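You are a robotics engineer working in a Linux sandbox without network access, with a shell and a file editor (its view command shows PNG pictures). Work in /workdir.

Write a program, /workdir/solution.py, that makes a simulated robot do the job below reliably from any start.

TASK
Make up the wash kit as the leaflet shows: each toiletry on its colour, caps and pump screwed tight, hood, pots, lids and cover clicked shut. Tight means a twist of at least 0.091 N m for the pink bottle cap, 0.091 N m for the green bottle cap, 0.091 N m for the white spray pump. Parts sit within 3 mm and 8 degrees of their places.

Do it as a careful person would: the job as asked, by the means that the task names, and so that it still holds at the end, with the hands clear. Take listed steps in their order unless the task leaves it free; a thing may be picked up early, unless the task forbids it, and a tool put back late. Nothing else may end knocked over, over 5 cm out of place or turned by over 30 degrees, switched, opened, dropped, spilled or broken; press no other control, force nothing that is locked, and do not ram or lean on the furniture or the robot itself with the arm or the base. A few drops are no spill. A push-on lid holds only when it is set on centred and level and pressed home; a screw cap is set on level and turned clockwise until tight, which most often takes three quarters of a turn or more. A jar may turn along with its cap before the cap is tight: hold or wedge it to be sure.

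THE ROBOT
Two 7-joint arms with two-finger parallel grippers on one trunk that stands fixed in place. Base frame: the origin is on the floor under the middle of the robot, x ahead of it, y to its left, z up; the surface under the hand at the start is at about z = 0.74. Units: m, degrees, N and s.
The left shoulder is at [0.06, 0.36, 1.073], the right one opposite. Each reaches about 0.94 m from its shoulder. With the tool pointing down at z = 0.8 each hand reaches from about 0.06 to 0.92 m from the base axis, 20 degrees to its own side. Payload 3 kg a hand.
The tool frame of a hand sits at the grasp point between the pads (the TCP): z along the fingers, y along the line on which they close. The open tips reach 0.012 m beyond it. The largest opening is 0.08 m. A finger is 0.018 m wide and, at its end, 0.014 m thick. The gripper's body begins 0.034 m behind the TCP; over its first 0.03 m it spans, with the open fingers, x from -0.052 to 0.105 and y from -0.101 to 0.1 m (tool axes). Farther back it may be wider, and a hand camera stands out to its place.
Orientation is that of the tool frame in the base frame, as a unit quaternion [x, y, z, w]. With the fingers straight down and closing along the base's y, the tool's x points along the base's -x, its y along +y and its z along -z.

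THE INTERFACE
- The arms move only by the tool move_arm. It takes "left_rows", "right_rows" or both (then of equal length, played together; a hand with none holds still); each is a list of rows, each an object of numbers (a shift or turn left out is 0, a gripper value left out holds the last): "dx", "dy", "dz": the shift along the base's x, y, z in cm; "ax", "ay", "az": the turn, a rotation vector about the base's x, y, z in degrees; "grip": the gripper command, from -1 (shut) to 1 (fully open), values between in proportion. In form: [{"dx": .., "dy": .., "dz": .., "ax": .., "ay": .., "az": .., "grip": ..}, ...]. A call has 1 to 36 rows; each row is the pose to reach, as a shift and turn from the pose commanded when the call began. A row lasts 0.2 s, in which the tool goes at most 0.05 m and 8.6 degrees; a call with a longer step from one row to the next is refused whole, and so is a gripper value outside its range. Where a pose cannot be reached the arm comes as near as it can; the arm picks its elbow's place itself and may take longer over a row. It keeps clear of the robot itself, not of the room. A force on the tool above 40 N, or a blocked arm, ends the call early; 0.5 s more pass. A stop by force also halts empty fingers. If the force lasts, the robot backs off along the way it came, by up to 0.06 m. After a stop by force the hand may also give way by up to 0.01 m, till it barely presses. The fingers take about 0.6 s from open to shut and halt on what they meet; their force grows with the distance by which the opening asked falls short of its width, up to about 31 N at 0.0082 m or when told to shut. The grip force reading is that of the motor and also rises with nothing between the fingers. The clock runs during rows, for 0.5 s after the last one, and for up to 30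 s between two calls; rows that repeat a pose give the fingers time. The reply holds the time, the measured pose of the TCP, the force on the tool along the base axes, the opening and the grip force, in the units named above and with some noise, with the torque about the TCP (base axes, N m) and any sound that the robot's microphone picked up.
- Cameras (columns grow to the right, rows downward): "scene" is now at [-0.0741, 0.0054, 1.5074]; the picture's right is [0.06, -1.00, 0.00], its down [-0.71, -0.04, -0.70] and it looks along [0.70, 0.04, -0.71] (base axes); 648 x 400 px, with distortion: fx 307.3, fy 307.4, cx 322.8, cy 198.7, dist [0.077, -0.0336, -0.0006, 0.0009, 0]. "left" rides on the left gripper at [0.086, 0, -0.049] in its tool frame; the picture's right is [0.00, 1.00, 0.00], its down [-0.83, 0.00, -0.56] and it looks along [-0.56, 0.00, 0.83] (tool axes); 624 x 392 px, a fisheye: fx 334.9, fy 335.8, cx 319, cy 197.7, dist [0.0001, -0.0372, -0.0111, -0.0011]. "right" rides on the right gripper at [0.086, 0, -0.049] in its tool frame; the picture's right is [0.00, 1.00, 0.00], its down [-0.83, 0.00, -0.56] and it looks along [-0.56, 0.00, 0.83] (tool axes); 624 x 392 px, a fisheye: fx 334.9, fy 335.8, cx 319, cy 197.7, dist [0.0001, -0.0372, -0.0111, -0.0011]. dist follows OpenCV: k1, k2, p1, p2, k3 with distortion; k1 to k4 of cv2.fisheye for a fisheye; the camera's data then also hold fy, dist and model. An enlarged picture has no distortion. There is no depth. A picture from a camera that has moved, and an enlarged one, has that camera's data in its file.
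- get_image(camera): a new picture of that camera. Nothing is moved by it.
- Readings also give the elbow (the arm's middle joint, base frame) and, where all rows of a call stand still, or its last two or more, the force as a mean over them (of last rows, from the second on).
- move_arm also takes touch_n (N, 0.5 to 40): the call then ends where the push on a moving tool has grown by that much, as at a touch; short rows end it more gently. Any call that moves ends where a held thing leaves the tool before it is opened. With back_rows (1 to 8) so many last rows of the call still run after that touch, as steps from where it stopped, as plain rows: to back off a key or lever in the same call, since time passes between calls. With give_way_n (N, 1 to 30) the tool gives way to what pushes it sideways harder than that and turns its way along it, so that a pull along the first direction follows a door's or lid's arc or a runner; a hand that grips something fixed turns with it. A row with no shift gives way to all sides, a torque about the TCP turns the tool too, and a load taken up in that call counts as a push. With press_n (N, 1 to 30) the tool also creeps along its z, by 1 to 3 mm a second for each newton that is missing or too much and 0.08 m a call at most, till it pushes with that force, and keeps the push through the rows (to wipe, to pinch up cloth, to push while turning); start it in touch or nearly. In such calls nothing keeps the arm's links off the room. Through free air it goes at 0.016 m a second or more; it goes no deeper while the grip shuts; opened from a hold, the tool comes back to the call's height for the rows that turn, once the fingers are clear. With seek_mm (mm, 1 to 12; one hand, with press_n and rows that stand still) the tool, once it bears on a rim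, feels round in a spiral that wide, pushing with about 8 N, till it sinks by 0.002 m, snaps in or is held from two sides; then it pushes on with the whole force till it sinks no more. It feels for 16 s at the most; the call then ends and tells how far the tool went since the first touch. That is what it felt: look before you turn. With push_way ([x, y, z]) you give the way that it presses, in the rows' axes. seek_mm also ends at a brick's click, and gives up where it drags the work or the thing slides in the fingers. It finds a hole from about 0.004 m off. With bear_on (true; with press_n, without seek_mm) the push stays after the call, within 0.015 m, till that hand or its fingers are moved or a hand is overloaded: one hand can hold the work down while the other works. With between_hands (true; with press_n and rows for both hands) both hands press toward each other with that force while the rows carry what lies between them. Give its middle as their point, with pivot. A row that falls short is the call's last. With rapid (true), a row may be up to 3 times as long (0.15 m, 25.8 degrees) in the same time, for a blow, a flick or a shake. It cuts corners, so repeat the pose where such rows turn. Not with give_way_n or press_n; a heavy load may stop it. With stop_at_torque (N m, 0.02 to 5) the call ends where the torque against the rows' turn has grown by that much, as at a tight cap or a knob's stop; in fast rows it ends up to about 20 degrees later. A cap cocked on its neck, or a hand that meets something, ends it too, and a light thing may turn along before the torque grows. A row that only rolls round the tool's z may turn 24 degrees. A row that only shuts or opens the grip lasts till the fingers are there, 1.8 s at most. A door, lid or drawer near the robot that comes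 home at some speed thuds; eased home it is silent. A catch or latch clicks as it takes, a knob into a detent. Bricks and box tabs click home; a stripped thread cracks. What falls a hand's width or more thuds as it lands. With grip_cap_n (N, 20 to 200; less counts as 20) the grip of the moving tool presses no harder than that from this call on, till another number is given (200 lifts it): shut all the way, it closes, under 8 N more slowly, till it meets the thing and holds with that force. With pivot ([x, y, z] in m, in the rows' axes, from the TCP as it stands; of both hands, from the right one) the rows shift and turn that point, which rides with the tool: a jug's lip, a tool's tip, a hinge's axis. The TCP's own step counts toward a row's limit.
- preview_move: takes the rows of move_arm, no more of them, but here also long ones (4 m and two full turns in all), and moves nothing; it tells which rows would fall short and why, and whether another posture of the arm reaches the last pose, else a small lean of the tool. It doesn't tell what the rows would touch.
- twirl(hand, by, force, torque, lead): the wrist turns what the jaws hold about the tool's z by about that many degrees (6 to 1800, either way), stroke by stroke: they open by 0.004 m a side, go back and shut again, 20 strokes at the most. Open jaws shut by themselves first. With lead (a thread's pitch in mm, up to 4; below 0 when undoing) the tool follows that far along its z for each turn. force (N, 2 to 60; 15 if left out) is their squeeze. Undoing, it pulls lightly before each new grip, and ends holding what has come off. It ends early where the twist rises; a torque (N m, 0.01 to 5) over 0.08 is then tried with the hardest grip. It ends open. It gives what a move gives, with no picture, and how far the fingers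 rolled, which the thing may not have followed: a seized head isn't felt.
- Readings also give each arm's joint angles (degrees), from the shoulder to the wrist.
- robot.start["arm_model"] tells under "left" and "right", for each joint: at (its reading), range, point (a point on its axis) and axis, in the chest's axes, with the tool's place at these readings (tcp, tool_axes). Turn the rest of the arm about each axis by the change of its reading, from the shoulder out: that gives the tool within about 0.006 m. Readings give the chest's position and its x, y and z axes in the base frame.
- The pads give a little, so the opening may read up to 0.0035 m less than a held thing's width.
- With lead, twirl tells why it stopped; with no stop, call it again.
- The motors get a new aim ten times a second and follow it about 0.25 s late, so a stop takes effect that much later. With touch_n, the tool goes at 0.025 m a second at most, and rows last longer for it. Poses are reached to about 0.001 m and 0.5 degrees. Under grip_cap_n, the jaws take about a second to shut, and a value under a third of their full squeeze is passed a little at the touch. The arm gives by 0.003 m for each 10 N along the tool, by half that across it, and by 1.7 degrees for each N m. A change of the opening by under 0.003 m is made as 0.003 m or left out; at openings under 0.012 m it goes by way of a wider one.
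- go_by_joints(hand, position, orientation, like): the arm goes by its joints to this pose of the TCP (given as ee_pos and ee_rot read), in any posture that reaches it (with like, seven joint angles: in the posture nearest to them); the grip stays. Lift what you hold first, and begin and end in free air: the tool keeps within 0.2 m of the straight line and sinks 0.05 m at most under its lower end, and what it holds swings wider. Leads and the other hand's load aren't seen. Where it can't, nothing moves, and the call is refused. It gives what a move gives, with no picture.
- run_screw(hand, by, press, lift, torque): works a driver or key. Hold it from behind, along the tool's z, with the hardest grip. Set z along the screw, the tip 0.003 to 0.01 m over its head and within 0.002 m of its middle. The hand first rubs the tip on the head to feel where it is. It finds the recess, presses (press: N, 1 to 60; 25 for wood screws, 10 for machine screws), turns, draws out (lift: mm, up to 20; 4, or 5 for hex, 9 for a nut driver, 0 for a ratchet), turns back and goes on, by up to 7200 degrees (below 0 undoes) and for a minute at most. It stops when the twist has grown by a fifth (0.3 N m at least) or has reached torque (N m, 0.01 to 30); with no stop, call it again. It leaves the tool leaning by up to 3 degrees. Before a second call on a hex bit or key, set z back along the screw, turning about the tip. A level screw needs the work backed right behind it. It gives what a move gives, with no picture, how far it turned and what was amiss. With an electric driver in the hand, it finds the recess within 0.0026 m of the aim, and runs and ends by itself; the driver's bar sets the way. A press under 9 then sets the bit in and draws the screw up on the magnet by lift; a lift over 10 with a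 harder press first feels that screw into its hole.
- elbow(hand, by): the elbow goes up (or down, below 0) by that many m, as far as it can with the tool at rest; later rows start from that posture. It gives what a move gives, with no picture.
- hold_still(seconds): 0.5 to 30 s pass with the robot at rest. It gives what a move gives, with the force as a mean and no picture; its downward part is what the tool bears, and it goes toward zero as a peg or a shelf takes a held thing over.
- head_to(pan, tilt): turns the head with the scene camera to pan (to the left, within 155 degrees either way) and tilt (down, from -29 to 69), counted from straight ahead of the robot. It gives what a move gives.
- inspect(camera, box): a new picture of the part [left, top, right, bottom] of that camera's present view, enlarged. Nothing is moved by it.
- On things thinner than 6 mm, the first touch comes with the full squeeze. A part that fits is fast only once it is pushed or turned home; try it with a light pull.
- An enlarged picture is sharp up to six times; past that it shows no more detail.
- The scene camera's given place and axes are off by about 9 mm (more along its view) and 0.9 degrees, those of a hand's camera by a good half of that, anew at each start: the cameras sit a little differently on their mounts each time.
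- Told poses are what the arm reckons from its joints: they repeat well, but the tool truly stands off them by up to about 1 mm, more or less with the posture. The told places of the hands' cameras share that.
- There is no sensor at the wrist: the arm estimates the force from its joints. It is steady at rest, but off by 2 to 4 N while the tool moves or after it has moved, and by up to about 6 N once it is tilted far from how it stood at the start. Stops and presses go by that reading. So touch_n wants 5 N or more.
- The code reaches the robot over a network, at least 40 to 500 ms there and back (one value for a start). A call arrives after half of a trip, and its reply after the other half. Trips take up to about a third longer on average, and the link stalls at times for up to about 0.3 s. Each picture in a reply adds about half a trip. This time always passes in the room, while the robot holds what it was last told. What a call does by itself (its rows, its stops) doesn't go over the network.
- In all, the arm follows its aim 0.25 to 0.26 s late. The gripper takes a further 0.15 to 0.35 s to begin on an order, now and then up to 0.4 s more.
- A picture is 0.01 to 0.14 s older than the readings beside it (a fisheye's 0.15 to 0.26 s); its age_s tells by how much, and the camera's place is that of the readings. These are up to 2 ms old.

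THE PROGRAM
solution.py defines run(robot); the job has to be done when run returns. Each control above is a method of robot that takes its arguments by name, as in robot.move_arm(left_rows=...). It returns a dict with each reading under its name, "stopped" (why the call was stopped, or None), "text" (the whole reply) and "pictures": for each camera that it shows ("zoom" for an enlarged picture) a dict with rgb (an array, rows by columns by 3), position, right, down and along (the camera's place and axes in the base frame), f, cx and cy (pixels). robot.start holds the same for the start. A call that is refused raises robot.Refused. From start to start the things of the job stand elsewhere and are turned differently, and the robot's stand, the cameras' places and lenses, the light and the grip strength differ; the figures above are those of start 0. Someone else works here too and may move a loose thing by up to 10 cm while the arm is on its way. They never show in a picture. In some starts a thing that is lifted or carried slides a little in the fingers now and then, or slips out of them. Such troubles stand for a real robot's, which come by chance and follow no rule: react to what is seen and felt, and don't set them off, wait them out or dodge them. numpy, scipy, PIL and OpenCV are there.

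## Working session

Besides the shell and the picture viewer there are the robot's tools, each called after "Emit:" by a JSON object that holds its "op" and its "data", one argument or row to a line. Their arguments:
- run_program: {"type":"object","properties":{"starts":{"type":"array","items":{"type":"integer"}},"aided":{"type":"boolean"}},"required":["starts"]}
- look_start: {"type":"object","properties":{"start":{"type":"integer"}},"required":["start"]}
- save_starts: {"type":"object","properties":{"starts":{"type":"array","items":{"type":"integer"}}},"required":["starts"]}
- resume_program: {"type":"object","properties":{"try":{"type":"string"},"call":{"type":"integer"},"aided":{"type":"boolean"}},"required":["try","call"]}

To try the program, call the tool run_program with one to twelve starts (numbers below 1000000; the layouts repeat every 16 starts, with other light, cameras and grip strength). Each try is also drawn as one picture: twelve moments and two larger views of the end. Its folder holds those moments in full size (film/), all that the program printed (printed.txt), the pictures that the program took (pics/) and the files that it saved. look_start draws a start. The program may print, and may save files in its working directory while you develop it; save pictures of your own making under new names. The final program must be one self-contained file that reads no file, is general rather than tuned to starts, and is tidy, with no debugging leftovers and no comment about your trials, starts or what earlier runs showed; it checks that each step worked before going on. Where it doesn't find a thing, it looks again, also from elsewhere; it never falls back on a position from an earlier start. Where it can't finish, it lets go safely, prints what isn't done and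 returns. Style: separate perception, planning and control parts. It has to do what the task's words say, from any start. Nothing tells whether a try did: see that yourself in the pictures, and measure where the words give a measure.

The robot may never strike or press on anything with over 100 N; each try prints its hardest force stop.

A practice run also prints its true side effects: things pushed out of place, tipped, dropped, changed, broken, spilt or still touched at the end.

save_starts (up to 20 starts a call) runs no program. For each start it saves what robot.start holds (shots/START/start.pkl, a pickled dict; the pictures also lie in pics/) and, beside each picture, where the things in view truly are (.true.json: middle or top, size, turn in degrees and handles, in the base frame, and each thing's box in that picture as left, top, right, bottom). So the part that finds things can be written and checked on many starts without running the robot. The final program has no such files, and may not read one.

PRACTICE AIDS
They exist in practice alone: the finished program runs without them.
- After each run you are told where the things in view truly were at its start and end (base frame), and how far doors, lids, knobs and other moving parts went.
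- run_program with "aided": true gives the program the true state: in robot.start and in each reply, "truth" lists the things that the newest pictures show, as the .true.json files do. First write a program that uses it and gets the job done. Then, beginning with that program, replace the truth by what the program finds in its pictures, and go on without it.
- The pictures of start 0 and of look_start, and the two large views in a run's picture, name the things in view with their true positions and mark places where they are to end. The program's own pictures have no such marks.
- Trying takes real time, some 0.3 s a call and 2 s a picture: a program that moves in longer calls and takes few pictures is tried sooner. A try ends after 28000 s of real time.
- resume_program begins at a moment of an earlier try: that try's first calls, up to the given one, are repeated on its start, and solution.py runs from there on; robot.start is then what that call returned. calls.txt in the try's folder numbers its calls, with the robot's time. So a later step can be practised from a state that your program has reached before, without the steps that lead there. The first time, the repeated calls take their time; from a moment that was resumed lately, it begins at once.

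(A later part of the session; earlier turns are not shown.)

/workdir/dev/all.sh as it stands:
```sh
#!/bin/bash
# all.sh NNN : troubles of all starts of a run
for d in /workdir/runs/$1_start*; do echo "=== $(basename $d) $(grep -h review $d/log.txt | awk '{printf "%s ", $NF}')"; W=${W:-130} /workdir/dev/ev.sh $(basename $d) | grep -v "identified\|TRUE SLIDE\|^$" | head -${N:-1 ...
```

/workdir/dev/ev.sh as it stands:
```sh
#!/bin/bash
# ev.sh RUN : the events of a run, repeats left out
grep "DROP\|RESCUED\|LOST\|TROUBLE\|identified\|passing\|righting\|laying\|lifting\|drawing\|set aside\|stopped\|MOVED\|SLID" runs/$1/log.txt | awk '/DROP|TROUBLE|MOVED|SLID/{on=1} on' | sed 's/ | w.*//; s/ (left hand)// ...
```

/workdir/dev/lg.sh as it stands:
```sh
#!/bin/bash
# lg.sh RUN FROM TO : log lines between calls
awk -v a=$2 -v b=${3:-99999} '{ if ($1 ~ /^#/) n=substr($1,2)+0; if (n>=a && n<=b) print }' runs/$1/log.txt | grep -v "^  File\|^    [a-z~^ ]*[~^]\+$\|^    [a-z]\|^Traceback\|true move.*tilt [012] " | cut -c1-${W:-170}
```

Emit:
{"op": "run_program", "data": {
  "starts": [154,155,156,157,158,159,160,161,162,163,164,165],
  "aided": true
}}

```text
start 154: the program ran to its end; ended at 1660 s after 871 calls; force stops 0; side effects: none; picture: runs/061_start154/film.png
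truly, at the start (base frame, m): grey wash case middle [0.737, -0.017, 0.752], turned -88.0 degrees; long divider middle [0.856, 0.237, 0.757], turned -93.0 degrees; short divider middle [0.816, 0.239, 0.757], turned -93.0 degrees; short divider middle [0.776, 0.242, 0.757], turned -93.0 degrees; pink travel bottle middle [0.612, 0.064, 0.777], turned -83.0 degrees; white bottle nozzle middle [0.668, -0.233, 0.756], turned -83.0 degrees; green travel bottle middle [0.69, 0.209, 0.777], turned -94.0 degrees; white bottle nozzle middle [0.675, -0.291, 0.756], turned -83.0 degrees; blue spray bottle middle [0.69, 0.308, 0.777], turned -60.0 degrees; orange cream pot middle [0.622, 0.14, 0.753], turned -80.0 degrees; yellow soap holder middle [0.596, 0.253, 0.748], turned -95.0 degrees; small soap cake middle [0.612, 0.312, 0.75], turned -88.0 degrees; small black tube middle [0.65, 0.461, 0.784], turned -79.0 degrees; pink bottle cap middle [0.65, -0.145, 0.752], turned -52.0 degrees; green bottle cap middle [0.591, -0.045, 0.752], turned -90.0 degrees; white spray pump middle [0.684, -0.368, 0.795], turned -83.0 degrees
truly, at the end (base frame, m): grey wash case middle [0.672, 0.004, 0.752], turned -84.0 degrees; long divider middle [0.672, 0.004, 0.753], turned -84.0 degrees; short divider middle [0.669, 0.03, 0.753], turned 6.0 degrees; short divider middle [0.674, -0.023, 0.753], turned 6.0 degrees; pink travel bottle middle [0.694, 0.059, 0.781], turned -84.0 degrees; white bottle nozzle middle [0.694, 0.059, 0.819], turned -85.0 degrees; green travel bottle middle [0.699, 0.007, 0.781], turned -82.0 degrees; white bottle nozzle middle [0.699, 0.007, 0.819], turned -97.0 degrees; blue spray bottle middle [0.704, -0.047, 0.781], turned -82.0 degrees; orange cream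 pot middle [0.639, 0.055, 0.757], turned -89.0 degrees; yellow soap holder middle [0.645, 0.0, 0.752], turned -174.0 degrees; small soap cake middle [0.643, 0.0, 0.758], turned 5.0 degrees; small black tube middle [0.651, -0.053, 0.788], turned -84.0 degrees; pink bottle cap middle [0.694, 0.059, 0.819], turned -48.0 degrees; green bottle cap middle [0.699, 0.007, 0.819], turned -65.0 degrees; white spray pump middle [0.704, -0.047, 0.796], turned -84.0 degrees
amiss [] silent set() left []

start 155: the program ran to its end; ended at 1808 s after 912 calls; force stops 0; side effects: none; picture: runs/061_start155/film.png
truly, at the start (base frame, m): grey wash case middle [0.721, 0.02, 0.752], turned -91.0 degrees; long divider middle [0.92, 0.285, 0.757], turned -111.0 degrees; short divider middle [0.882, 0.299, 0.757], turned -111.0 degrees; short divider middle [0.845, 0.313, 0.757], turned -111.0 degrees; pink travel bottle middle [0.587, 0.058, 0.777], turned -77.0 degrees; white bottle nozzle middle [0.691, -0.146, 0.756], turned -92.0 degrees; green travel bottle middle [0.664, 0.173, 0.777], turned -100.0 degrees; white bottle nozzle middle [0.689, -0.204, 0.756], turned -92.0 degrees; blue spray bottle middle [0.706, 0.293, 0.777], turned -103.0 degrees; orange cream pot middle [0.584, 0.161, 0.753], turned -92.0 degrees; yellow soap holder middle [0.569, 0.25, 0.748], turned -87.0 degrees; small soap cake middle [0.588, 0.322, 0.75], turned -134.0 degrees; small black tube middle [0.612, 0.416, 0.784], turned -50.0 degrees; pink bottle cap middle [0.56, -0.252, 0.752], turned -128.0 degrees; green bottle cap middle [0.617, -0.132, 0.752], turned -55.0 degrees; white spray pump middle [0.686, -0.282, 0.795], turned -92.0 degrees
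truly, at the end (base frame, m): grey wash case middle [0.673, 0.003, 0.752], turned -96.0 degrees; long divider middle [0.673, 0.004, 0.753], turned -96.0 degrees; short divider middle [0.676, 0.03, 0.753], turned -6.0 degrees; short divider middle [0.67, -0.024, 0.753], turned -6.0 degrees; pink travel bottle middle [0.706, 0.054, 0.781], turned -96.0 degrees; white bottle nozzle middle [0.705, 0.054, 0.819], turned -104.0 degrees; green travel bottle middle [0.7, 0.001, 0.781], turned -95.0 degrees; white bottle nozzle middle [0.7, 0.001, 0.819], turned -27.0 degrees; blue spray bottle middle [0.694, -0.054, 0.781], turned -96.0 degrees; orange cream pot middle [0.652, 0.06, 0.757], turned -99.0 degrees; yellow soap holder middle [0.647, 0.006, 0.752], turned -97.0 degrees; small soap cake middle [0.647, 0.007, 0.758], turned -95.0 degrees; small black tube middle [0.64, -0.046, 0.788], turned -96.0 degrees; pink bottle cap middle [0.706, 0.054, 0.819], turned -134.0 degrees; green bottle cap middle [0.7, 0.001, 0.819], turned -60.0 degrees; white spray pump middle [0.694, -0.054, 0.796], turned -95.0 degrees
amiss [] silent set() left []

start 156: the program ran to its end; ended at 2127 s after 994 calls; force stops 0; side effects: none; picture: runs/061_start156/film.png
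truly, at the start (base frame, m): grey wash case middle [0.737, -0.024, 0.752], turned -102.0 degrees; long divider middle [0.85, 0.205, 0.757], turned -82.0 degrees; short divider middle [0.81, 0.199, 0.757], turned -82.0 degrees; short divider middle [0.77, 0.193, 0.757], turned -82.0 degrees; pink travel bottle middle [0.572, 0.029, 0.777], turned -89.0 degrees; white bottle nozzle middle [0.69, -0.268, 0.756], turned -89.0 degrees; green travel bottle middle [0.674, 0.231, 0.777], turned -97.0 degrees; white bottle nozzle middle [0.692, -0.326, 0.756], turned -89.0 degrees; blue spray bottle middle [0.771, 0.358, 0.777], turned -64.0 degrees; orange cream pot middle [0.595, 0.148, 0.753], turned -62.0 degrees; yellow soap holder middle [0.601, 0.235, 0.748], turned -79.0 degrees; small soap cake middle [0.658, 0.305, 0.75], turned -127.0 degrees; small black tube middle [0.618, 0.455, 0.784], turned -86.0 degrees; pink bottle cap middle [0.55, -0.14, 0.752], turned -109.0 degrees; green bottle cap middle [0.625, -0.143, 0.752], turned -82.0 degrees; white spray pump middle [0.693, -0.404, 0.795], turned -89.0 degrees
truly, at the end (base frame, m): grey wash case middle [0.673, 0.003, 0.752], turned -90.0 degrees; long divider middle [0.673, 0.003, 0.753], turned -90.0 degrees; short divider middle [0.673, 0.029, 0.753], turned 0.0 degrees; short divider middle [0.673, -0.025, 0.753], turned 0.0 degrees; pink travel bottle middle [0.7, 0.057, 0.781], turned -89.0 degrees; white bottle nozzle middle [0.701, 0.057, 0.819], turned -74.0 degrees; green travel bottle middle [0.7, 0.003, 0.781], turned -91.0 degrees; white bottle nozzle middle [0.7, 0.004, 0.819], turned -28.0 degrees; blue spray bottle middle [0.701, -0.052, 0.781], turned -90.0 degrees; orange cream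 pot middle [0.645, 0.056, 0.757], turned -62.0 degrees; yellow soap holder middle [0.647, 0.001, 0.752], turned -89.0 degrees; small soap cake middle [0.645, 0.0, 0.758], turned -180.0 degrees; small black tube middle [0.647, -0.052, 0.788], turned -90.0 degrees; pink bottle cap middle [0.7, 0.057, 0.819], turned -110.0 degrees; green bottle cap middle [0.7, 0.003, 0.819], turned -80.0 degrees; white spray pump middle [0.701, -0.052, 0.796], turned -94.0 degrees
amiss [] silent set() left []

start 157: the program ran to its end; ended at 1878 s after 976 calls; force stops 0; side effects: none; picture: runs/061_start157/film.png
truly, at the start (base frame, m): grey wash case middle [0.742, -0.008, 0.752], turned -109.0 degrees; long divider middle [0.843, 0.259, 0.757], turned -85.0 degrees; short divider middle [0.803, 0.255, 0.757], turned -85.0 degrees; short divider middle [0.763, 0.251, 0.757], turned -85.0 degrees; pink travel bottle middle [0.66, 0.147, 0.777], turned -94.0 degrees; white bottle nozzle middle [0.699, -0.215, 0.756], turned -96.0 degrees; green travel bottle middle [0.698, 0.224, 0.777], turned -100.0 degrees; white bottle nozzle middle [0.693, -0.273, 0.756], turned -96.0 degrees; blue spray bottle middle [0.673, 0.286, 0.777], turned -91.0 degrees; orange cream pot middle [0.598, 0.158, 0.753], turned -88.0 degrees; yellow soap holder middle [0.572, 0.24, 0.748], turned -81.0 degrees; small soap cake middle [0.574, 0.327, 0.75], turned -97.0 degrees; small black tube middle [0.628, 0.438, 0.784], turned -45.0 degrees; pink bottle cap middle [0.603, -0.248, 0.752], turned -118.0 degrees; green bottle cap middle [0.581, -0.15, 0.752], turned -99.0 degrees; white spray pump middle [0.685, -0.35, 0.795], turned -96.0 degrees
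truly, at the end (base frame, m): grey wash case middle [0.672, 0.005, 0.752], turned -92.0 degrees; long divider middle [0.673, 0.005, 0.753], turned -92.0 degrees; short divider middle [0.673, 0.032, 0.753], turned -2.0 degrees; short divider middle [0.671, -0.021, 0.753], turned -2.0 degrees; pink travel bottle middle [0.7, 0.058, 0.781], turned -92.0 degrees; white bottle nozzle middle [0.7, 0.059, 0.819], turned -63.0 degrees; green travel bottle middle [0.7, 0.004, 0.781], turned -93.0 degrees; white bottle nozzle middle [0.7, 0.005, 0.819], turned -30.0 degrees; blue spray bottle middle [0.697, -0.05, 0.781], turned -87.0 degrees; orange cream pot middle [0.646, 0.06, 0.757], turned -90.0 degrees; yellow soap holder middle [0.644, 0.007, 0.752], turned -92.0 degrees; small soap cake middle [0.643, 0.007, 0.758], turned -2.0 degrees; small black tube middle [0.645, -0.048, 0.788], turned -91.0 degrees; pink bottle cap middle [0.7, 0.058, 0.819], turned -121.0 degrees; green bottle cap middle [0.7, 0.004, 0.819], turned -101.0 degrees; white spray pump middle [0.697, -0.05, 0.796], turned -84.0 degrees
amiss [] silent set() left []

start 158: the program ran to its end; ended at 2088 s after 967 calls; force stops 0; side effects: none; picture: runs/061_start158/film.png
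truly, at the start (base frame, m): grey wash case middle [0.765, 0.016, 0.752], turned -88.0 degrees; long divider middle [0.882, 0.326, 0.757], turned -71.0 degrees; short divider middle [0.845, 0.313, 0.757], turned -71.0 degrees; short divider middle [0.807, 0.3, 0.757], turned -71.0 degrees; pink travel bottle middle [0.732, 0.158, 0.777], turned -57.0 degrees; white bottle nozzle middle [0.696, -0.14, 0.756], turned -98.0 degrees; green travel bottle middle [0.678, 0.225, 0.777], turned -96.0 degrees; white bottle nozzle middle [0.689, -0.197, 0.756], turned -98.0 degrees; blue spray bottle middle [0.715, 0.29, 0.777], turned -76.0 degrees; orange cream pot middle [0.65, 0.072, 0.753], turned -91.0 degrees; yellow soap holder middle [0.596, 0.164, 0.748], turned -93.0 degrees; small soap cake middle [0.634, 0.323, 0.75], turned -90.0 degrees; small black tube middle [0.64, 0.428, 0.784], turned -86.0 degrees; pink bottle cap middle [0.612, -0.229, 0.752], turned -127.0 degrees; green bottle cap middle [0.595, -0.168, 0.752], turned -100.0 degrees; white spray pump middle [0.678, -0.275, 0.795], turned -98.0 degrees
truly, at the end (base frame, m): grey wash case middle [0.672, 0.001, 0.752], turned -91.0 degrees; long divider middle [0.673, 0.001, 0.753], turned -91.0 degrees; short divider middle [0.673, 0.027, 0.753], turned -1.0 degrees; short divider middle [0.673, -0.026, 0.753], turned -1.0 degrees; pink travel bottle middle [0.7, 0.054, 0.781], turned -92.0 degrees; white bottle nozzle middle [0.7, 0.055, 0.819], turned -112.0 degrees; green travel bottle middle [0.7, 0.001, 0.781], turned -92.0 degrees; white bottle nozzle middle [0.7, 0.001, 0.819], turned -1.0 degrees; blue spray bottle middle [0.699, -0.054, 0.781], turned -91.0 degrees; orange cream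 pot middle [0.646, 0.055, 0.757], turned -107.0 degrees; yellow soap holder middle [0.644, 0.0, 0.752], turned -91.0 degrees; small soap cake middle [0.643, -0.001, 0.758], turned -4.0 degrees; small black tube middle [0.645, -0.053, 0.788], turned -90.0 degrees; pink bottle cap middle [0.7, 0.054, 0.819], turned -115.0 degrees; green bottle cap middle [0.7, 0.001, 0.819], turned -101.0 degrees; white spray pump middle [0.699, -0.054, 0.796], turned -108.0 degrees
amiss [] silent set() left []

start 159: the program ran to its end; ended at 2062 s after 934 calls; force stops 0; side effects: none; picture: runs/061_start159/film.png
truly, at the start (base frame, m): grey wash case middle [0.692, 0.013, 0.752], turned -96.0 degrees; long divider middle [0.891, 0.308, 0.757], turned -96.0 degrees; short divider middle [0.852, 0.312, 0.757], turned -96.0 degrees; short divider middle [0.812, 0.316, 0.757], turned -96.0 degrees; pink travel bottle middle [0.707, 0.165, 0.777], turned -67.0 degrees; white bottle nozzle middle [0.688, -0.259, 0.756], turned -96.0 degrees; green travel bottle middle [0.665, 0.245, 0.777], turned -93.0 degrees; white bottle nozzle middle [0.682, -0.317, 0.756], turned -96.0 degrees; blue spray bottle middle [0.657, 0.321, 0.777], turned -82.0 degrees; orange cream pot middle [0.551, 0.03, 0.753], turned -96.0 degrees; yellow soap holder middle [0.603, 0.206, 0.748], turned -83.0 degrees; small soap cake middle [0.557, 0.333, 0.75], turned -108.0 degrees; small black tube middle [0.568, 0.393, 0.784], turned -76.0 degrees; pink bottle cap middle [0.659, -0.181, 0.752], turned -103.0 degrees; green bottle cap middle [0.584, -0.205, 0.752], turned -106.0 degrees; white spray pump middle [0.674, -0.394, 0.795], turned -96.0 degrees
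truly, at the end (base frame, m): grey wash case middle [0.674, 0.003, 0.752], turned -91.0 degrees; long divider middle [0.674, 0.003, 0.753], turned -91.0 degrees; short divider middle [0.674, 0.029, 0.753], turned 0.0 degrees; short divider middle [0.673, -0.024, 0.753], turned 0.0 degrees; pink travel bottle middle [0.701, 0.057, 0.781], turned -91.0 degrees; white bottle nozzle middle [0.701, 0.056, 0.819], turned -74.0 degrees; green travel bottle middle [0.701, 0.003, 0.781], turned -90.0 degrees; white bottle nozzle middle [0.701, 0.003, 0.819], turned -121.0 degrees; blue spray bottle middle [0.701, -0.052, 0.781], turned -91.0 degrees; orange cream pot middle [0.647, 0.056, 0.757], turned -98.0 degrees; yellow soap holder middle [0.647, 0.003, 0.752], turned -90.0 degrees; small soap cake middle [0.647, 0.004, 0.758], turned 179.0 degrees; small black tube middle [0.647, -0.05, 0.788], turned -91.0 degrees; pink bottle cap middle [0.701, 0.057, 0.819], turned -105.0 degrees; green bottle cap middle [0.701, 0.003, 0.819], turned -76.0 degrees; white spray pump middle [0.701, -0.052, 0.796], turned -90.0 degrees
amiss [] silent set() left []

start 160: the program ran to its end; ended at 1967 s after 947 calls; force stops 0; side effects: none; picture: runs/061_start160/film.png
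truly, at the start (base frame, m): grey wash case middle [0.72, -0.003, 0.752], turned -55.0 degrees; long divider middle [0.888, 0.297, 0.757], turned -117.0 degrees; short divider middle [0.853, 0.316, 0.757], turned -117.0 degrees; short divider middle [0.817, 0.334, 0.757], turned -117.0 degrees; pink travel bottle middle [0.567, 0.065, 0.777], turned -73.0 degrees; white bottle nozzle middle [0.681, -0.214, 0.756], turned -85.0 degrees; green travel bottle middle [0.789, 0.15, 0.777], turned -55.0 degrees; white bottle nozzle middle [0.686, -0.272, 0.756], turned -85.0 degrees; blue spray bottle middle [0.665, 0.259, 0.777], turned -74.0 degrees; orange cream pot middle [0.679, 0.166, 0.753], turned -98.0 degrees; yellow soap holder middle [0.592, 0.154, 0.748], turned -71.0 degrees; small soap cake middle [0.564, 0.346, 0.75], turned -91.0 degrees; small black tube middle [0.552, 0.409, 0.784], turned -63.0 degrees; pink bottle cap middle [0.62, -0.215, 0.752], turned -86.0 degrees; green bottle cap middle [0.627, -0.144, 0.752], turned -59.0 degrees; white spray pump middle [0.693, -0.35, 0.795], turned -85.0 degrees
truly, at the end (base frame, m): grey wash case middle [0.672, 0.002, 0.752], turned -91.0 degrees; long divider middle [0.672, 0.002, 0.753], turned -91.0 degrees; short divider middle [0.672, 0.028, 0.753], turned 179.0 degrees; short divider middle [0.671, -0.025, 0.753], turned 179.0 degrees; pink travel bottle middle [0.701, 0.055, 0.781], turned -93.0 degrees; white bottle nozzle middle [0.701, 0.055, 0.819], turned -94.0 degrees; green travel bottle middle [0.699, 0.001, 0.781], turned -93.0 degrees; white bottle nozzle middle [0.699, 0.001, 0.819], turned -117.0 degrees; blue spray bottle middle [0.698, -0.053, 0.781], turned -92.0 degrees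; orange cream pot middle [0.645, 0.056, 0.757], turned -102.0 degrees; yellow soap holder middle [0.643, 0.002, 0.752], turned -91.0 degrees; small soap cake middle [0.643, 0.002, 0.758], turned 179.0 degrees; small black tube middle [0.643, -0.052, 0.788], turned -91.0 degrees; pink bottle cap middle [0.701, 0.055, 0.819], turned -75.0 degrees; green bottle cap middle [0.699, 0.001, 0.819], turned -149.0 degrees; white spray pump middle [0.698, -0.053, 0.796], turned -94.0 degrees
amiss [] silent set() left []

start 161: the program ran to its end; ended at 2364 s after 1149 calls; force stops 0; side effects: none; picture: runs/061_start161/film.png
truly, at the start (base frame, m): grey wash case middle [0.697, -0.019, 0.752], turned -86.0 degrees; long divider middle [0.896, 0.296, 0.757], turned -93.0 degrees; short divider middle [0.856, 0.298, 0.757], turned -93.0 degrees; short divider middle [0.816, 0.3, 0.757], turned -93.0 degrees; pink travel bottle middle [0.802, 0.049, 0.777], turned -90.0 degrees; white bottle nozzle middle [0.677, -0.212, 0.756], turned -84.0 degrees; green travel bottle middle [0.831, 0.147, 0.777], turned -74.0 degrees; white bottle nozzle middle [0.684, -0.269, 0.756], turned -84.0 degrees; blue spray bottle middle [0.726, 0.236, 0.777], turned -83.0 degrees; orange cream pot middle [0.636, 0.144, 0.753], turned -81.0 degrees; yellow soap holder middle [0.558, 0.181, 0.748], turned -90.0 degrees; small soap cake middle [0.67, 0.232, 0.75], turned -96.0 degrees; small black tube middle [0.715, 0.45, 0.784], turned -74.0 degrees; pink bottle cap middle [0.585, -0.107, 0.752], turned -128.0 degrees; green bottle cap middle [0.566, -0.177, 0.752], turned -75.0 degrees; white spray pump middle [0.692, -0.347, 0.795], turned -84.0 degrees
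truly, at the end (base frame, m): grey wash case middle [0.674, 0.003, 0.752], turned -91.0 degrees; long divider middle [0.674, 0.003, 0.753], turned -91.0 degrees; short divider middle [0.674, 0.029, 0.753], turned -1.0 degrees; short divider middle [0.673, -0.024, 0.753], turned -1.0 degrees; pink travel bottle middle [0.702, 0.057, 0.781], turned -91.0 degrees; white bottle nozzle middle [0.701, 0.057, 0.819], turned -73.0 degrees; green travel bottle middle [0.7, 0.002, 0.781], turned -92.0 degrees; white bottle nozzle middle [0.7, 0.002, 0.819], turned -18.0 degrees; blue spray bottle middle [0.701, -0.052, 0.781], turned -92.0 degrees; orange cream pot middle [0.647, 0.058, 0.757], turned -83.0 degrees; yellow soap holder middle [0.646, 0.004, 0.752], turned -90.0 degrees; small soap cake middle [0.646, 0.003, 0.758], turned 179.0 degrees; small black tube middle [0.646, -0.052, 0.788], turned -91.0 degrees; pink bottle cap middle [0.702, 0.057, 0.819], turned -129.0 degrees; green bottle cap middle [0.7, 0.002, 0.819], turned -75.0 degrees; white spray pump middle [0.701, -0.052, 0.796], turned -95.0 degrees
amiss [] silent set() left []

start 162: the program ran to its end; ended at 1520 s after 821 calls; force stops 0; side effects: none; picture: runs/061_start162/film.png
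truly, at the start (base frame, m): grey wash case middle [0.689, 0.006, 0.752], turned -99.0 degrees; long divider middle [0.852, 0.287, 0.757], turned -94.0 degrees; short divider middle [0.812, 0.29, 0.757], turned -94.0 degrees; short divider middle [0.772, 0.293, 0.757], turned -94.0 degrees; pink travel bottle middle [0.728, 0.141, 0.777], turned -83.0 degrees; white bottle nozzle middle [0.722, -0.203, 0.756], turned -105.0 degrees; green travel bottle middle [0.676, 0.212, 0.777], turned -51.0 degrees; white bottle nozzle middle [0.707, -0.259, 0.756], turned -105.0 degrees; blue spray bottle middle [0.679, 0.327, 0.777], turned -93.0 degrees; orange cream pot middle [0.573, 0.167, 0.753], turned -96.0 degrees; yellow soap holder middle [0.573, 0.247, 0.748], turned -81.0 degrees; small soap cake middle [0.601, 0.347, 0.75], turned -92.0 degrees; small black tube middle [0.603, 0.417, 0.784], turned -91.0 degrees; pink bottle cap middle [0.553, -0.208, 0.752], turned -61.0 degrees; green bottle cap middle [0.611, -0.168, 0.752], turned -57.0 degrees; white spray pump middle [0.686, -0.335, 0.795], turned -105.0 degrees
truly, at the end (base frame, m): grey wash case middle [0.672, 0.005, 0.752], turned -91.0 degrees; long divider middle [0.672, 0.005, 0.753], turned -91.0 degrees; short divider middle [0.672, 0.032, 0.753], turned -1.0 degrees; short divider middle [0.671, -0.023, 0.753], turned -1.0 degrees; pink travel bottle middle [0.7, 0.058, 0.781], turned -92.0 degrees; white bottle nozzle middle [0.7, 0.058, 0.819], turned -114.0 degrees; green travel bottle middle [0.699, 0.004, 0.781], turned -90.0 degrees; white bottle nozzle middle [0.699, 0.004, 0.819], turned -111.0 degrees; blue spray bottle middle [0.698, -0.049, 0.781], turned -90.0 degrees; orange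 cream pot middle [0.645, 0.059, 0.757], turned -98.0 degrees; yellow soap holder middle [0.643, 0.004, 0.752], turned -92.0 degrees; small soap cake middle [0.644, 0.004, 0.758], turned -1.0 degrees; small black tube middle [0.645, -0.05, 0.788], turned -90.0 degrees; pink bottle cap middle [0.7, 0.058, 0.819], turned -64.0 degrees; green bottle cap middle [0.699, 0.004, 0.819], turned -59.0 degrees; white spray pump middle [0.698, -0.049, 0.797], turned -95.0 degrees
amiss [] silent set() left []

start 163: the program ran to its end; ended at 1685 s after 857 calls; force stops 0; side effects: none; picture: runs/061_start163/film.png
truly, at the start (base frame, m): grey wash case middle [0.706, -0.019, 0.752], turned -95.0 degrees; long divider middle [0.852, 0.275, 0.757], turned -85.0 degrees; short divider middle [0.812, 0.271, 0.757], turned -85.0 degrees; short divider middle [0.772, 0.267, 0.757], turned -85.0 degrees; pink travel bottle middle [0.825, 0.11, 0.777], turned -104.0 degrees; white bottle nozzle middle [0.711, -0.228, 0.756], turned -99.0 degrees; green travel bottle middle [0.702, 0.155, 0.777], turned -119.0 degrees; white bottle nozzle middle [0.702, -0.286, 0.756], turned -99.0 degrees; blue spray bottle middle [0.684, 0.319, 0.777], turned -84.0 degrees; orange cream pot middle [0.579, 0.126, 0.753], turned -107.0 degrees; yellow soap holder middle [0.693, 0.244, 0.748], turned -106.0 degrees; small soap cake middle [0.601, 0.325, 0.75], turned -108.0 degrees; small black tube middle [0.571, 0.391, 0.784], turned -86.0 degrees; pink bottle cap middle [0.704, -0.159, 0.752], turned -87.0 degrees; green bottle cap middle [0.634, -0.142, 0.752], turned -81.0 degrees; white spray pump middle [0.69, -0.363, 0.795], turned -99.0 degrees
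truly, at the end (base frame, m): grey wash case middle [0.67, 0.002, 0.752], turned -91.0 degrees; long divider middle [0.67, 0.002, 0.753], turned -91.0 degrees; short divider middle [0.67, 0.029, 0.753], turned -1.0 degrees; short divider middle [0.669, -0.025, 0.753], turned -1.0 degrees; pink travel bottle middle [0.699, 0.056, 0.781], turned -92.0 degrees; white bottle nozzle middle [0.699, 0.056, 0.819], turned -107.0 degrees; green travel bottle middle [0.698, 0.001, 0.781], turned -89.0 degrees; white bottle nozzle middle [0.698, 0.002, 0.819], turned -103.0 degrees; blue spray bottle middle [0.697, -0.053, 0.781], turned -93.0 degrees; orange cream pot middle [0.644, 0.057, 0.757], turned -109.0 degrees; yellow soap holder middle [0.642, 0.002, 0.752], turned -180.0 degrees; small soap cake middle [0.641, 0.001, 0.758], turned 0.0 degrees; small black tube middle [0.643, -0.052, 0.788], turned -90.0 degrees; pink bottle cap middle [0.699, 0.056, 0.819], turned -103.0 degrees; green bottle cap middle [0.698, 0.001, 0.819], turned -81.0 degrees; white spray pump middle [0.697, -0.053, 0.796], turned -105.0 degrees
amiss [] silent set() left []

start 164: the program ran to its end; ended at 1708 s after 884 calls; force stops 0; side effects: none; picture: runs/061_start164/film.png
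truly, at the start (base frame, m): grey wash case middle [0.754, 0.012, 0.752], turned -81.0 degrees; long divider middle [0.854, 0.326, 0.757], turned -98.0 degrees; short divider middle [0.814, 0.331, 0.757], turned -98.0 degrees; short divider middle [0.775, 0.337, 0.757], turned -98.0 degrees; pink travel bottle middle [0.685, 0.146, 0.777], turned -105.0 degrees; white bottle nozzle middle [0.668, -0.227, 0.756], turned -76.0 degrees; green travel bottle middle [0.791, 0.166, 0.777], turned -101.0 degrees; white bottle nozzle middle [0.682, -0.283, 0.756], turned -76.0 degrees; blue spray bottle middle [0.705, 0.263, 0.777], turned -100.0 degrees; orange cream pot middle [0.64, 0.074, 0.753], turned -87.0 degrees; yellow soap holder middle [0.602, 0.223, 0.748], turned -60.0 degrees; small soap cake middle [0.646, 0.334, 0.75], turned -89.0 degrees; small black tube middle [0.551, 0.385, 0.784], turned -71.0 degrees; pink bottle cap middle [0.556, -0.131, 0.752], turned -84.0 degrees; green bottle cap middle [0.564, -0.026, 0.752], turned -78.0 degrees; white spray pump middle [0.701, -0.358, 0.795], turned -76.0 degrees
truly, at the end (base frame, m): grey wash case middle [0.671, 0.002, 0.752], turned -91.0 degrees; long divider middle [0.671, 0.002, 0.753], turned -91.0 degrees; short divider middle [0.672, 0.029, 0.753], turned -1.0 degrees; short divider middle [0.67, -0.025, 0.753], turned -1.0 degrees; pink travel bottle middle [0.7, 0.055, 0.781], turned -91.0 degrees; white bottle nozzle middle [0.7, 0.056, 0.819], turned -79.0 degrees; green travel bottle middle [0.699, 0.001, 0.781], turned -90.0 degrees; white bottle nozzle middle [0.699, 0.001, 0.819], turned -22.0 degrees; blue spray bottle middle [0.697, -0.053, 0.781], turned -90.0 degrees; orange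 cream pot middle [0.645, 0.056, 0.757], turned -118.0 degrees; yellow soap holder middle [0.644, 0.002, 0.752], turned -91.0 degrees; small soap cake middle [0.645, 0.003, 0.758], turned 177.0 degrees; small black tube middle [0.644, -0.052, 0.788], turned -92.0 degrees; pink bottle cap middle [0.7, 0.055, 0.819], turned -87.0 degrees; green bottle cap middle [0.699, 0.001, 0.819], turned -79.0 degrees; white spray pump middle [0.697, -0.053, 0.796], turned -75.0 degrees
amiss [] silent set() left []

start 165: the program ran to its end; ended at 2053 s after 1003 calls; force stops 0; side effects: none; picture: runs/061_start165/film.png
truly, at the start (base frame, m): grey wash case middle [0.754, 0.005, 0.752], turned -94.0 degrees; long divider middle [0.854, 0.261, 0.757], turned -94.0 degrees; short divider middle [0.814, 0.264, 0.757], turned -94.0 degrees; short divider middle [0.774, 0.266, 0.757], turned -94.0 degrees; pink travel bottle middle [0.638, 0.065, 0.777], turned -109.0 degrees; white bottle nozzle middle [0.684, -0.207, 0.756], turned -85.0 degrees; green travel bottle middle [0.706, 0.239, 0.777], turned -96.0 degrees; white bottle nozzle middle [0.689, -0.265, 0.756], turned -85.0 degrees; blue spray bottle middle [0.691, 0.332, 0.777], turned -96.0 degrees; orange cream pot middle [0.669, 0.157, 0.753], turned -104.0 degrees; yellow soap holder middle [0.591, 0.235, 0.748], turned -97.0 degrees; small soap cake middle [0.579, 0.325, 0.75], turned -73.0 degrees; small black tube middle [0.657, 0.463, 0.784], turned -43.0 degrees; pink bottle cap middle [0.553, -0.251, 0.752], turned -105.0 degrees; green bottle cap middle [0.638, -0.038, 0.752], turned -87.0 degrees; white spray pump middle [0.696, -0.343, 0.795], turned -85.0 degrees
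truly, at the end (base frame, m): grey wash case middle [0.671, 0.001, 0.752], turned -91.0 degrees; long divider middle [0.672, 0.002, 0.753], turned -91.0 degrees; short divider middle [0.672, 0.028, 0.753], turned -1.0 degrees; short divider middle [0.67, -0.026, 0.753], turned -1.0 degrees; pink travel bottle middle [0.701, 0.055, 0.781], turned -91.0 degrees; white bottle nozzle middle [0.701, 0.055, 0.819], turned -81.0 degrees; green travel bottle middle [0.698, 0.001, 0.781], turned -93.0 degrees; white bottle nozzle middle [0.698, 0.001, 0.819], turned -15.0 degrees; blue spray bottle middle [0.697, -0.053, 0.781], turned -91.0 degrees; orange cream pot middle [0.645, 0.056, 0.757], turned -144.0 degrees; yellow soap holder middle [0.642, 0.003, 0.752], turned -91.0 degrees; small soap cake middle [0.641, 0.002, 0.758], turned 1.0 degrees; small black tube middle [0.643, -0.052, 0.788], turned -91.0 degrees; pink bottle cap middle [0.701, 0.055, 0.819], turned -106.0 degrees; green bottle cap middle [0.698, 0.001, 0.819], turned -91.0 degrees; white spray pump middle [0.697, -0.053, 0.796], turned -93.0 degrees
amiss [] silent set() left []
```

```bash
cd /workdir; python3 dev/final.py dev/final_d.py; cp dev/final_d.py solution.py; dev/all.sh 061
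```

```text
2662 lines; longest 160
=== 061_start154 0.70 0.84 0.94 
#635   SLID 0.87 [-0.0 0.1 -3.7] [0.1 0.0 0.0]
#635   SLID 0.87 [0.0 -0.0 -3.9] [-0.1 -0.0 0.0]
      stopped #820 stopped in row 20 (right hand): the held thing left the tool
#820 TROUBLE the cover is not where it was
=== 061_start155 0.63 1.00 0.88 
#151   SLID 0.77 [-1.6 -0.7 -13.5] [0.6 5.0 -0.7]
#168 TROUBLE the first short divider is not in its slots
=== 061_start156 0.74 0.54 0.67 
#173 TROUBLE the second short divider is not where it was
#286   MOVED pink cap
#326   MOVED pink cap
#354   MOVED hood
#609   MOVED soap
#702 TROUBLE the fingers met something beside the soap
#704   MOVED purple pot
#797 TROUBLE there is no way to take the soap lid
#802 set aside soap lid (854.8 -132.9 739.2 y-84.9) (730.0 -160.0 739.5 y-84.9)
      stopped #940 stopped in row 9 (right hand): the held thing left the tool
=== 061_start157 0.61 1.00 0.80 
#86 TROUBLE there is no way to take the second short divider
#91 set aside green bottle (699.0 224.0 739.2 y-90.0) (640.0 210.0 739.1 y-90.0)
#654 TROUBLE the tube is not where it was
=== 061_start158 0.62 1.00 0.77 
#117 TROUBLE there is no way to take the second short divider
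#122 set aside blue bottle (715.4 289.5 739.1 y-90.0) (560.0 260.0 739.5 y-90.0)
#311 TROUBLE the blue bottle is not where it was
=== 061_start159 0.62 1.00 0.86 
#85 TROUBLE there is no way to take the second short divider
#90 set aside blue bottle (657.7 320.8 739.3 y-90.0) (630.0 330.0 739.4 y-90.0)
#634 TROUBLE the orange pot is not where it was
#773 TROUBLE there is no way to take the soap lid
#779 TROUBLE there is no way to take the soap lid
#784 set aside cover (805.9 -293.8 739.6 y-86.5) (790.0 -360.0 739.3 y-86.5)
#800 set aside soap lid (857.6 -129.7 739.4 y-108.5) (730.0 -160.0 739.3 y-108.5)
=== 061_start160 0.62 1.00 0.80 
      stopped #482 stopped in row 12 (right hand): the held thing left the tool
#482 TROUBLE the green cap is not where it was
#498   righting green cap right take [3.5 22.6 -0.0] put [-56.5 -42.0 0.0] tilts 88.59 24.00 [0.0 2.7 13.2] (722.6 -143.9 744.8 y-
#780 TROUBLE the soap lid is not where it was
#829   SLID 0.80 [-2.1 0.6 -2.3] [0.0 7.6 0.3]
=== 061_start161 0.61 1.00 0.80 
      stopped #250 stopped in row 5: the held thing left the tool
#250 TROUBLE the green bottle is not where it was
#589 TROUBLE the hood is not where it was
      stopped #742 stopped in row 11: the held thing left the tool
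#742 TROUBLE the purple pot is not where it was
      stopped #823 stopped in row 6 (right hand): the held thing left the tool
#823 TROUBLE the soap lid is not where it was
#839   righting soap lid right take [164.9 -42.9 -1.2] put [115.8 32.0 0.0] tilts 178.75 106.00 [-0.0 -1.6 1.7] (564.4 -169.0 766.
#856   righting soap lid right take [117.3 18.2 -2.0] put [114.0 -56.0 0.0] tilts 178.13 106.00 [0.0 2.5 3.4] (555.9 -150.8 766.8 
#873   righting soap lid right take [114.0 29.0 -1.7] put [122.2 -52.0 0.0] tilts 178.21 98.00 [-0.0 -0.3 1.6] (554.5 -151.2 764.8
=== 061_start162 0.63 1.00 0.86 
=== 061_start163 0.65 1.00 0.83 
#799 TROUBLE there is no way to take the cover
#804 set aside cover (950.6 -263.7 739.3 y-119.8) (750.0 -480.0 739.0 y-119.8)
#841   SLID 0.81 [-0.0 -0.1 -4.7] [-1.7 0.0 0.0]
#841   SLID 0.86 [-0.1 0.0 -4.3] [0.0 0.0 -0.0]
#841   SLID 0.88 [-0.0 0.0 -4.5] [0.0 0.0 -0.1]
#841   SLID 0.90 [-0.0 0.0 -4.7] [0.0 0.0 -0.0]
=== 061_start164 0.64 1.00 0.83 
=== 061_start165 0.63 1.00 0.85 
#266 TROUBLE the green bottle is not where it was
#769 TROUBLE the purple pot is not where it was
#788   righting purple pot left take [-48.5 8.9 0.0] put [26.5 -52.0 0.0] tilts 158.90 98.00 [-0.0 -8.3 7.6] (651.6 195.8 763.2 y1
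#807   righting purple pot left take [-151.4 30.7 -0.0] put [-136.4 -48.0 0.0] tilts 90.70 12.00 [0.0 6.9 16.0] (628.0 188.1 743.5
#926   SLID 0.85 [0.1 0.0 -2.4] [-0.9 -0.9 -0.0]
#926   SLID 0.85 [0.2 -0.1 -2.3] [-1.0 -1.0 -0.0]
```

```bash
cd /workdir; grep -n "MOVED\|true move\|TROUBLE\|identified" runs/061_start156/log.txt | awk -F: '$1>40' | grep -v "tilt [0-3] .*" | sed 's/^[0-9]*://' | cut -c1-130 | head -30; echo; W=150 dev/lg.sh 061_start156 690 712 | grep -v "still\|option\|examine" | head -24; echo; grep "righting\|identified soap lid\|took soap lid\|lowered" runs/061_start161/log.txt | awk '{n=substr($1,2)+0} n>823 && n<960' | cut -c1-190
```

```text
      true move long divider [671.0 0.0 798.0] -> [671.0 1.0 784.0] tilt 4 yaw -90.0
#115   identified long divider (669.9 -0.7 743.0 y-90.2) 1.02 case ERR [-1.1 -0.7] -0
#145   identified first short divider (668.8 26.7 742.8 y0.3) 1.03 case ERR [-0.2 -0.3] -1
#173 TROUBLE the second short divider is not where it was | w0.0 f[0.2 -0.9 1.2] 
#176   identified second short divider (741.6 114.8 738.8 y-54.4) 0.86 None ERR [-0.4 -1.2] -0
#182   identified second short divider (741.2 115.0 738.9 y125.5) 0.75 None ERR [-0.8 -1.0] -0
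#214   identified second short divider (669.0 -27.7 742.8 y0.3) 1.04 case ERR [0.0 0.3] 0
#286   MOVED pink cap
#288   identified pink cap (549.2 -140.2 739.5 y-90.0) 0.86 None ERR [-0.8 -0.2] 
#294   identified pink cap (549.6 -139.3 739.6 y-90.0) 0.84 None ERR [-0.4 0.7] 
#326   MOVED pink cap
#328   identified pink cap (549.3 -140.2 739.5 y-90.0) 0.86 None ERR [-0.7 -0.2] 
#334   identified pink cap (549.7 -139.4 739.8 y-90.0) 0.77 None ERR [-0.3 0.6] 
#354   MOVED pink cap
#354   MOVED hood
#356   identified pink cap (549.4 -140.1 739.5 y-90.0) 0.86 None ERR [-0.6 -0.1] 
#362   identified pink cap (549.6 -139.3 739.8 y-0.1) 0.84 None ERR [-0.4 0.7] 
#364   identified hood (550.5 -212.4 739.4 y-90.0) 0.84 None
#372   identified hood (550.6 -212.0 739.6 y0.0) 0.59 None
#378   MOVED pink cap
#380   identified pink cap (549.2 -140.0 739.5 y-90.0) 0.87 None ERR [-0.8 0.0] 
#386   identified pink cap (549.6 -139.2 739.9 y-90.0) 0.80 None ERR [-0.4 0.8] 
#609   MOVED soap
#612   identified soap (658.5 304.3 738.9 y-128.6) 0.87 None ERR [0.5 -0.7] -2
#618   identified soap (658.0 304.3 738.5 y53.0) 0.94 None ERR [-0.0 -0.7] -0
#702 TROUBLE the fingers met something beside the soap | w46.9 f[-0.1 1.4 1.8] touch
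#704   MOVED purple pot
#706   identified purple pot (641.6 246.9 738.8 y-90.0) 0.87 None
#712   identified purple pot (641.5 247.4 738.4 y-90.0) 0.83 None
#797 TROUBLE there is no way to take the soap lid | w50.0 f[-0.8 -1.0 0.1] 

#690   look over
#692   saw case (672.2 1.1 738.8 y-89.8) 1.00 moved [0.1 -0.0 -0.1] 0.06 ERR [-0.8 0.1] 0
#694   saw soap (657.6 304.4 739.0 y52.8) 1.00 moved [-0.3 0.0 0.1] -0.17 ERR [-0.4 -0.6] -0
#696   look over
#697   plan soap left 9.51 take [-37.2 -35.0 -0.0] put [-179.7 -35.0 0.0] at [16.3 0.0 22.8] drop 12
#699   saw soap (658.1 304.3 739.4 y52.9) 1.00 moved [0.5 -0.0 0.5] 0.14 ERR [0.1 -0.7] -0
      POSTURE #700 left [36.0 62.0 -35.0 77.0 14.0 80.0 -36.0] elbow [340.0 218.1 1163.9]
#702   met [0.6 0.3 12.2] | w46.9 f[-0.1 1.4 1.8] touch
#702 TROUBLE the fingers met something beside the soap | w46.9 f[-0.1 1.4 1.8] touch
      POSTURE #703 left [42.0 32.0 -47.0 84.0 21.0 96.0 -8.0] elbow [261.0 263.0 1311.2]
#704   look over
#704   MOVED purple pot
#706   search purple pot
#706   identified purple pot (641.6 246.9 738.8 y-90.0) 0.87 None
#712     seated 0.00 (644.1 54.9 764.3 y-89.8)
#712   identified purple pot (641.5 247.4 738.4 y-90.0) 0.83 None

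#826   identified soap lid (881.5 -119.2 739.4 y-104.1) 0.87 None
#832   identified soap lid (879.9 -119.2 759.1 y178.6) 0.90 fallen
#838   identified soap lid (879.7 -119.0 759.3 y160.8) 0.94 fallen
#839   righting soap lid right take [164.9 -42.9 -1.2] put [115.8 32.0 0.0] tilts 178.75 106.00 [-0.0 -1.6 1.7] (564.4 -169.0 766.8 y25.8) 0
#843   took soap lid error [-0.0 0.5 0.5] 20.70 j[ -56   22 -100] m[700 -54  23 -59] | w46.3 f[-1.0 1.6 2.6] 
#848   lowered [0.3 -0.1 0.5] [-0.2 0.0 0.2] | w46.3 f[0.5 -0.5 3.3] touch
#855   identified soap lid (549.9 -138.9 759.6 y-141.0) 0.94 fallen
#856   righting soap lid right take [117.3 18.2 -2.0] put [114.0 -56.0 0.0] tilts 178.13 106.00 [0.0 2.5 3.4] (555.9 -150.8 766.8 y24.0) 0
#860   took soap lid error [0.7 0.1 -0.0] 21.30 j[-13  22 -94] m[478 -87  29  41] | w46.6 f[1.4 -1.3 2.8] 
#865   lowered [0.1 -0.2 0.5] [0.1 -0.1 -0.2] | w46.6 f[-0.6 1.2 2.0] touch
#872   identified soap lid (569.3 -179.0 759.7 y137.2) 0.94 fallen
#873   righting soap lid right take [114.0 29.0 -1.7] put [122.2 -52.0 0.0] tilts 178.21 98.00 [-0.0 -0.3 1.6] (554.5 -151.2 764.8 y32.2) 0
#877   took soap lid error [-0.5 0.1 0.5] 20.70 j[  -7   28 -105] m[496 -97  40  49] | w46.6 f[0.9 -2.3 1.1] 
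#882   lowered [0.1 0.2 0.8] [-0.1 -0.2 -0.1] | w46.6 f[-0.8 -0.7 2.7] touch
#889   identified soap lid (552.4 -146.0 762.5 y31.1) 0.88 fallen
#890   righting soap lid right take [121.1 30.0 -0.0] put [136.1 -45.0 0.0] tilts 90.00 15.00 [0.0 2.6 12.5] (558.1 -158.1 745.2 y46.1) 0
#894   took soap lid error [-0.6 0.2 -0.1] 20.60 j[  -4   34 -110] m[503 -97  44  44] | w46.3 f[1.0 -1.6 2.5] 
#900   lowered [-0.2 0.2 0.1] [0.1 -0.3 0.1] | w46.3 f[0.1 -1.1 2.1] touch
#907   identified soap lid (561.0 -159.6 739.1 y46.0) 0.94 None
#921   took soap lid error [0.6 0.3 -0.0] 20.50 j[ -26   37 -105] m[501 -93  36  23] | w44.9 f[0.0 -0.9 1.6] 
#929   lowered [0.4 0.2 5.1] [0.2 0.2 -0.2] | w44.9 f[-0.8 -0.4 2.6] 
```

```bash
cd /workdir; grep " still \(pink cap\|hood\|soap\) " runs/061_start156/log.txt | tr -s ' ' | tr '\n' ';' | cut -c1-900; cd runs/061_start156; python3 -c "
import cv2,numpy as np
ims=[cv2.resize(cv2.imread(f'fit{n:04d}.jpg'),(480,480)) for n in (286,354,609,370)]
cv2.imwrite('/tmp/s1.png',np.hstack(ims))" || ls fit03[67]*
```

```text
#64 still pink cap 0.87;#64 still soap lid 0.87;#88 still soap holder 0.87;#88 still soap 0.87;#88 still soap lid 0.87;#94 still soap holder 0.87;#94 still soap 0.87;#94 still soap lid 0.87;#117 still soap holder 0.87;#117 still soap 0.87;#117 still soap lid 0.87;#123 still soap holder 0.87;#123 still soap 0.87;#123 still soap lid 0.87;#159 still soap holder 0.87;#159 still soap 0.87;#159 still soap lid 0.87;#165 still soap holder 0.87;#165 still soap 0.86;#165 still soap lid 0.87;#184 still soap lid 0.87;#190 still soap lid 0.87;#239 still soap holder 0.87;#239 still soap 0.87;#239 still soap lid 0.87;#245 still soap holder 0.87;#245 still soap 0.87;#245 still soap lid 0.87;#262 still pink cap 0.87;#262 still soap holder 0.87;#262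 still soap 0.87;#262 still soap lid 0.87;#268 still pink cap 0.87;#268 still soap holder 0.87;#268 still soap 0.87;#268 still soap lid 0.87;#286 still pink ca
fit0362.jpg
fit0364.jpg
fit0372.jpg
fit0374.jpg
fit0376.jpg
fit0378.jpg[ WARN:0@0.022] global loadsave.cpp:275 findDecoder imread_('fit0370.jpg'): can't open/read file: check file path/integrity
Traceback (most recent call last):
  File "<string>", line 3, in <module>
    ims=[cv2.resize(cv2.imread(f'fit{n:04d}.jpg'),(480,480)) for n in (286,354,609,370)]
         ~~~~~~~~~~^^^^^^^^^^^^^^^^^^^^^^^^^^^^^^^^^^^^^^^^^
cv2.error: OpenCV(4.12.0) /io/opencv/modules/imgproc/src/resize.cpp:4208: error: (-215:Assertion failed) !ssize.empty() in function 'resize'
```

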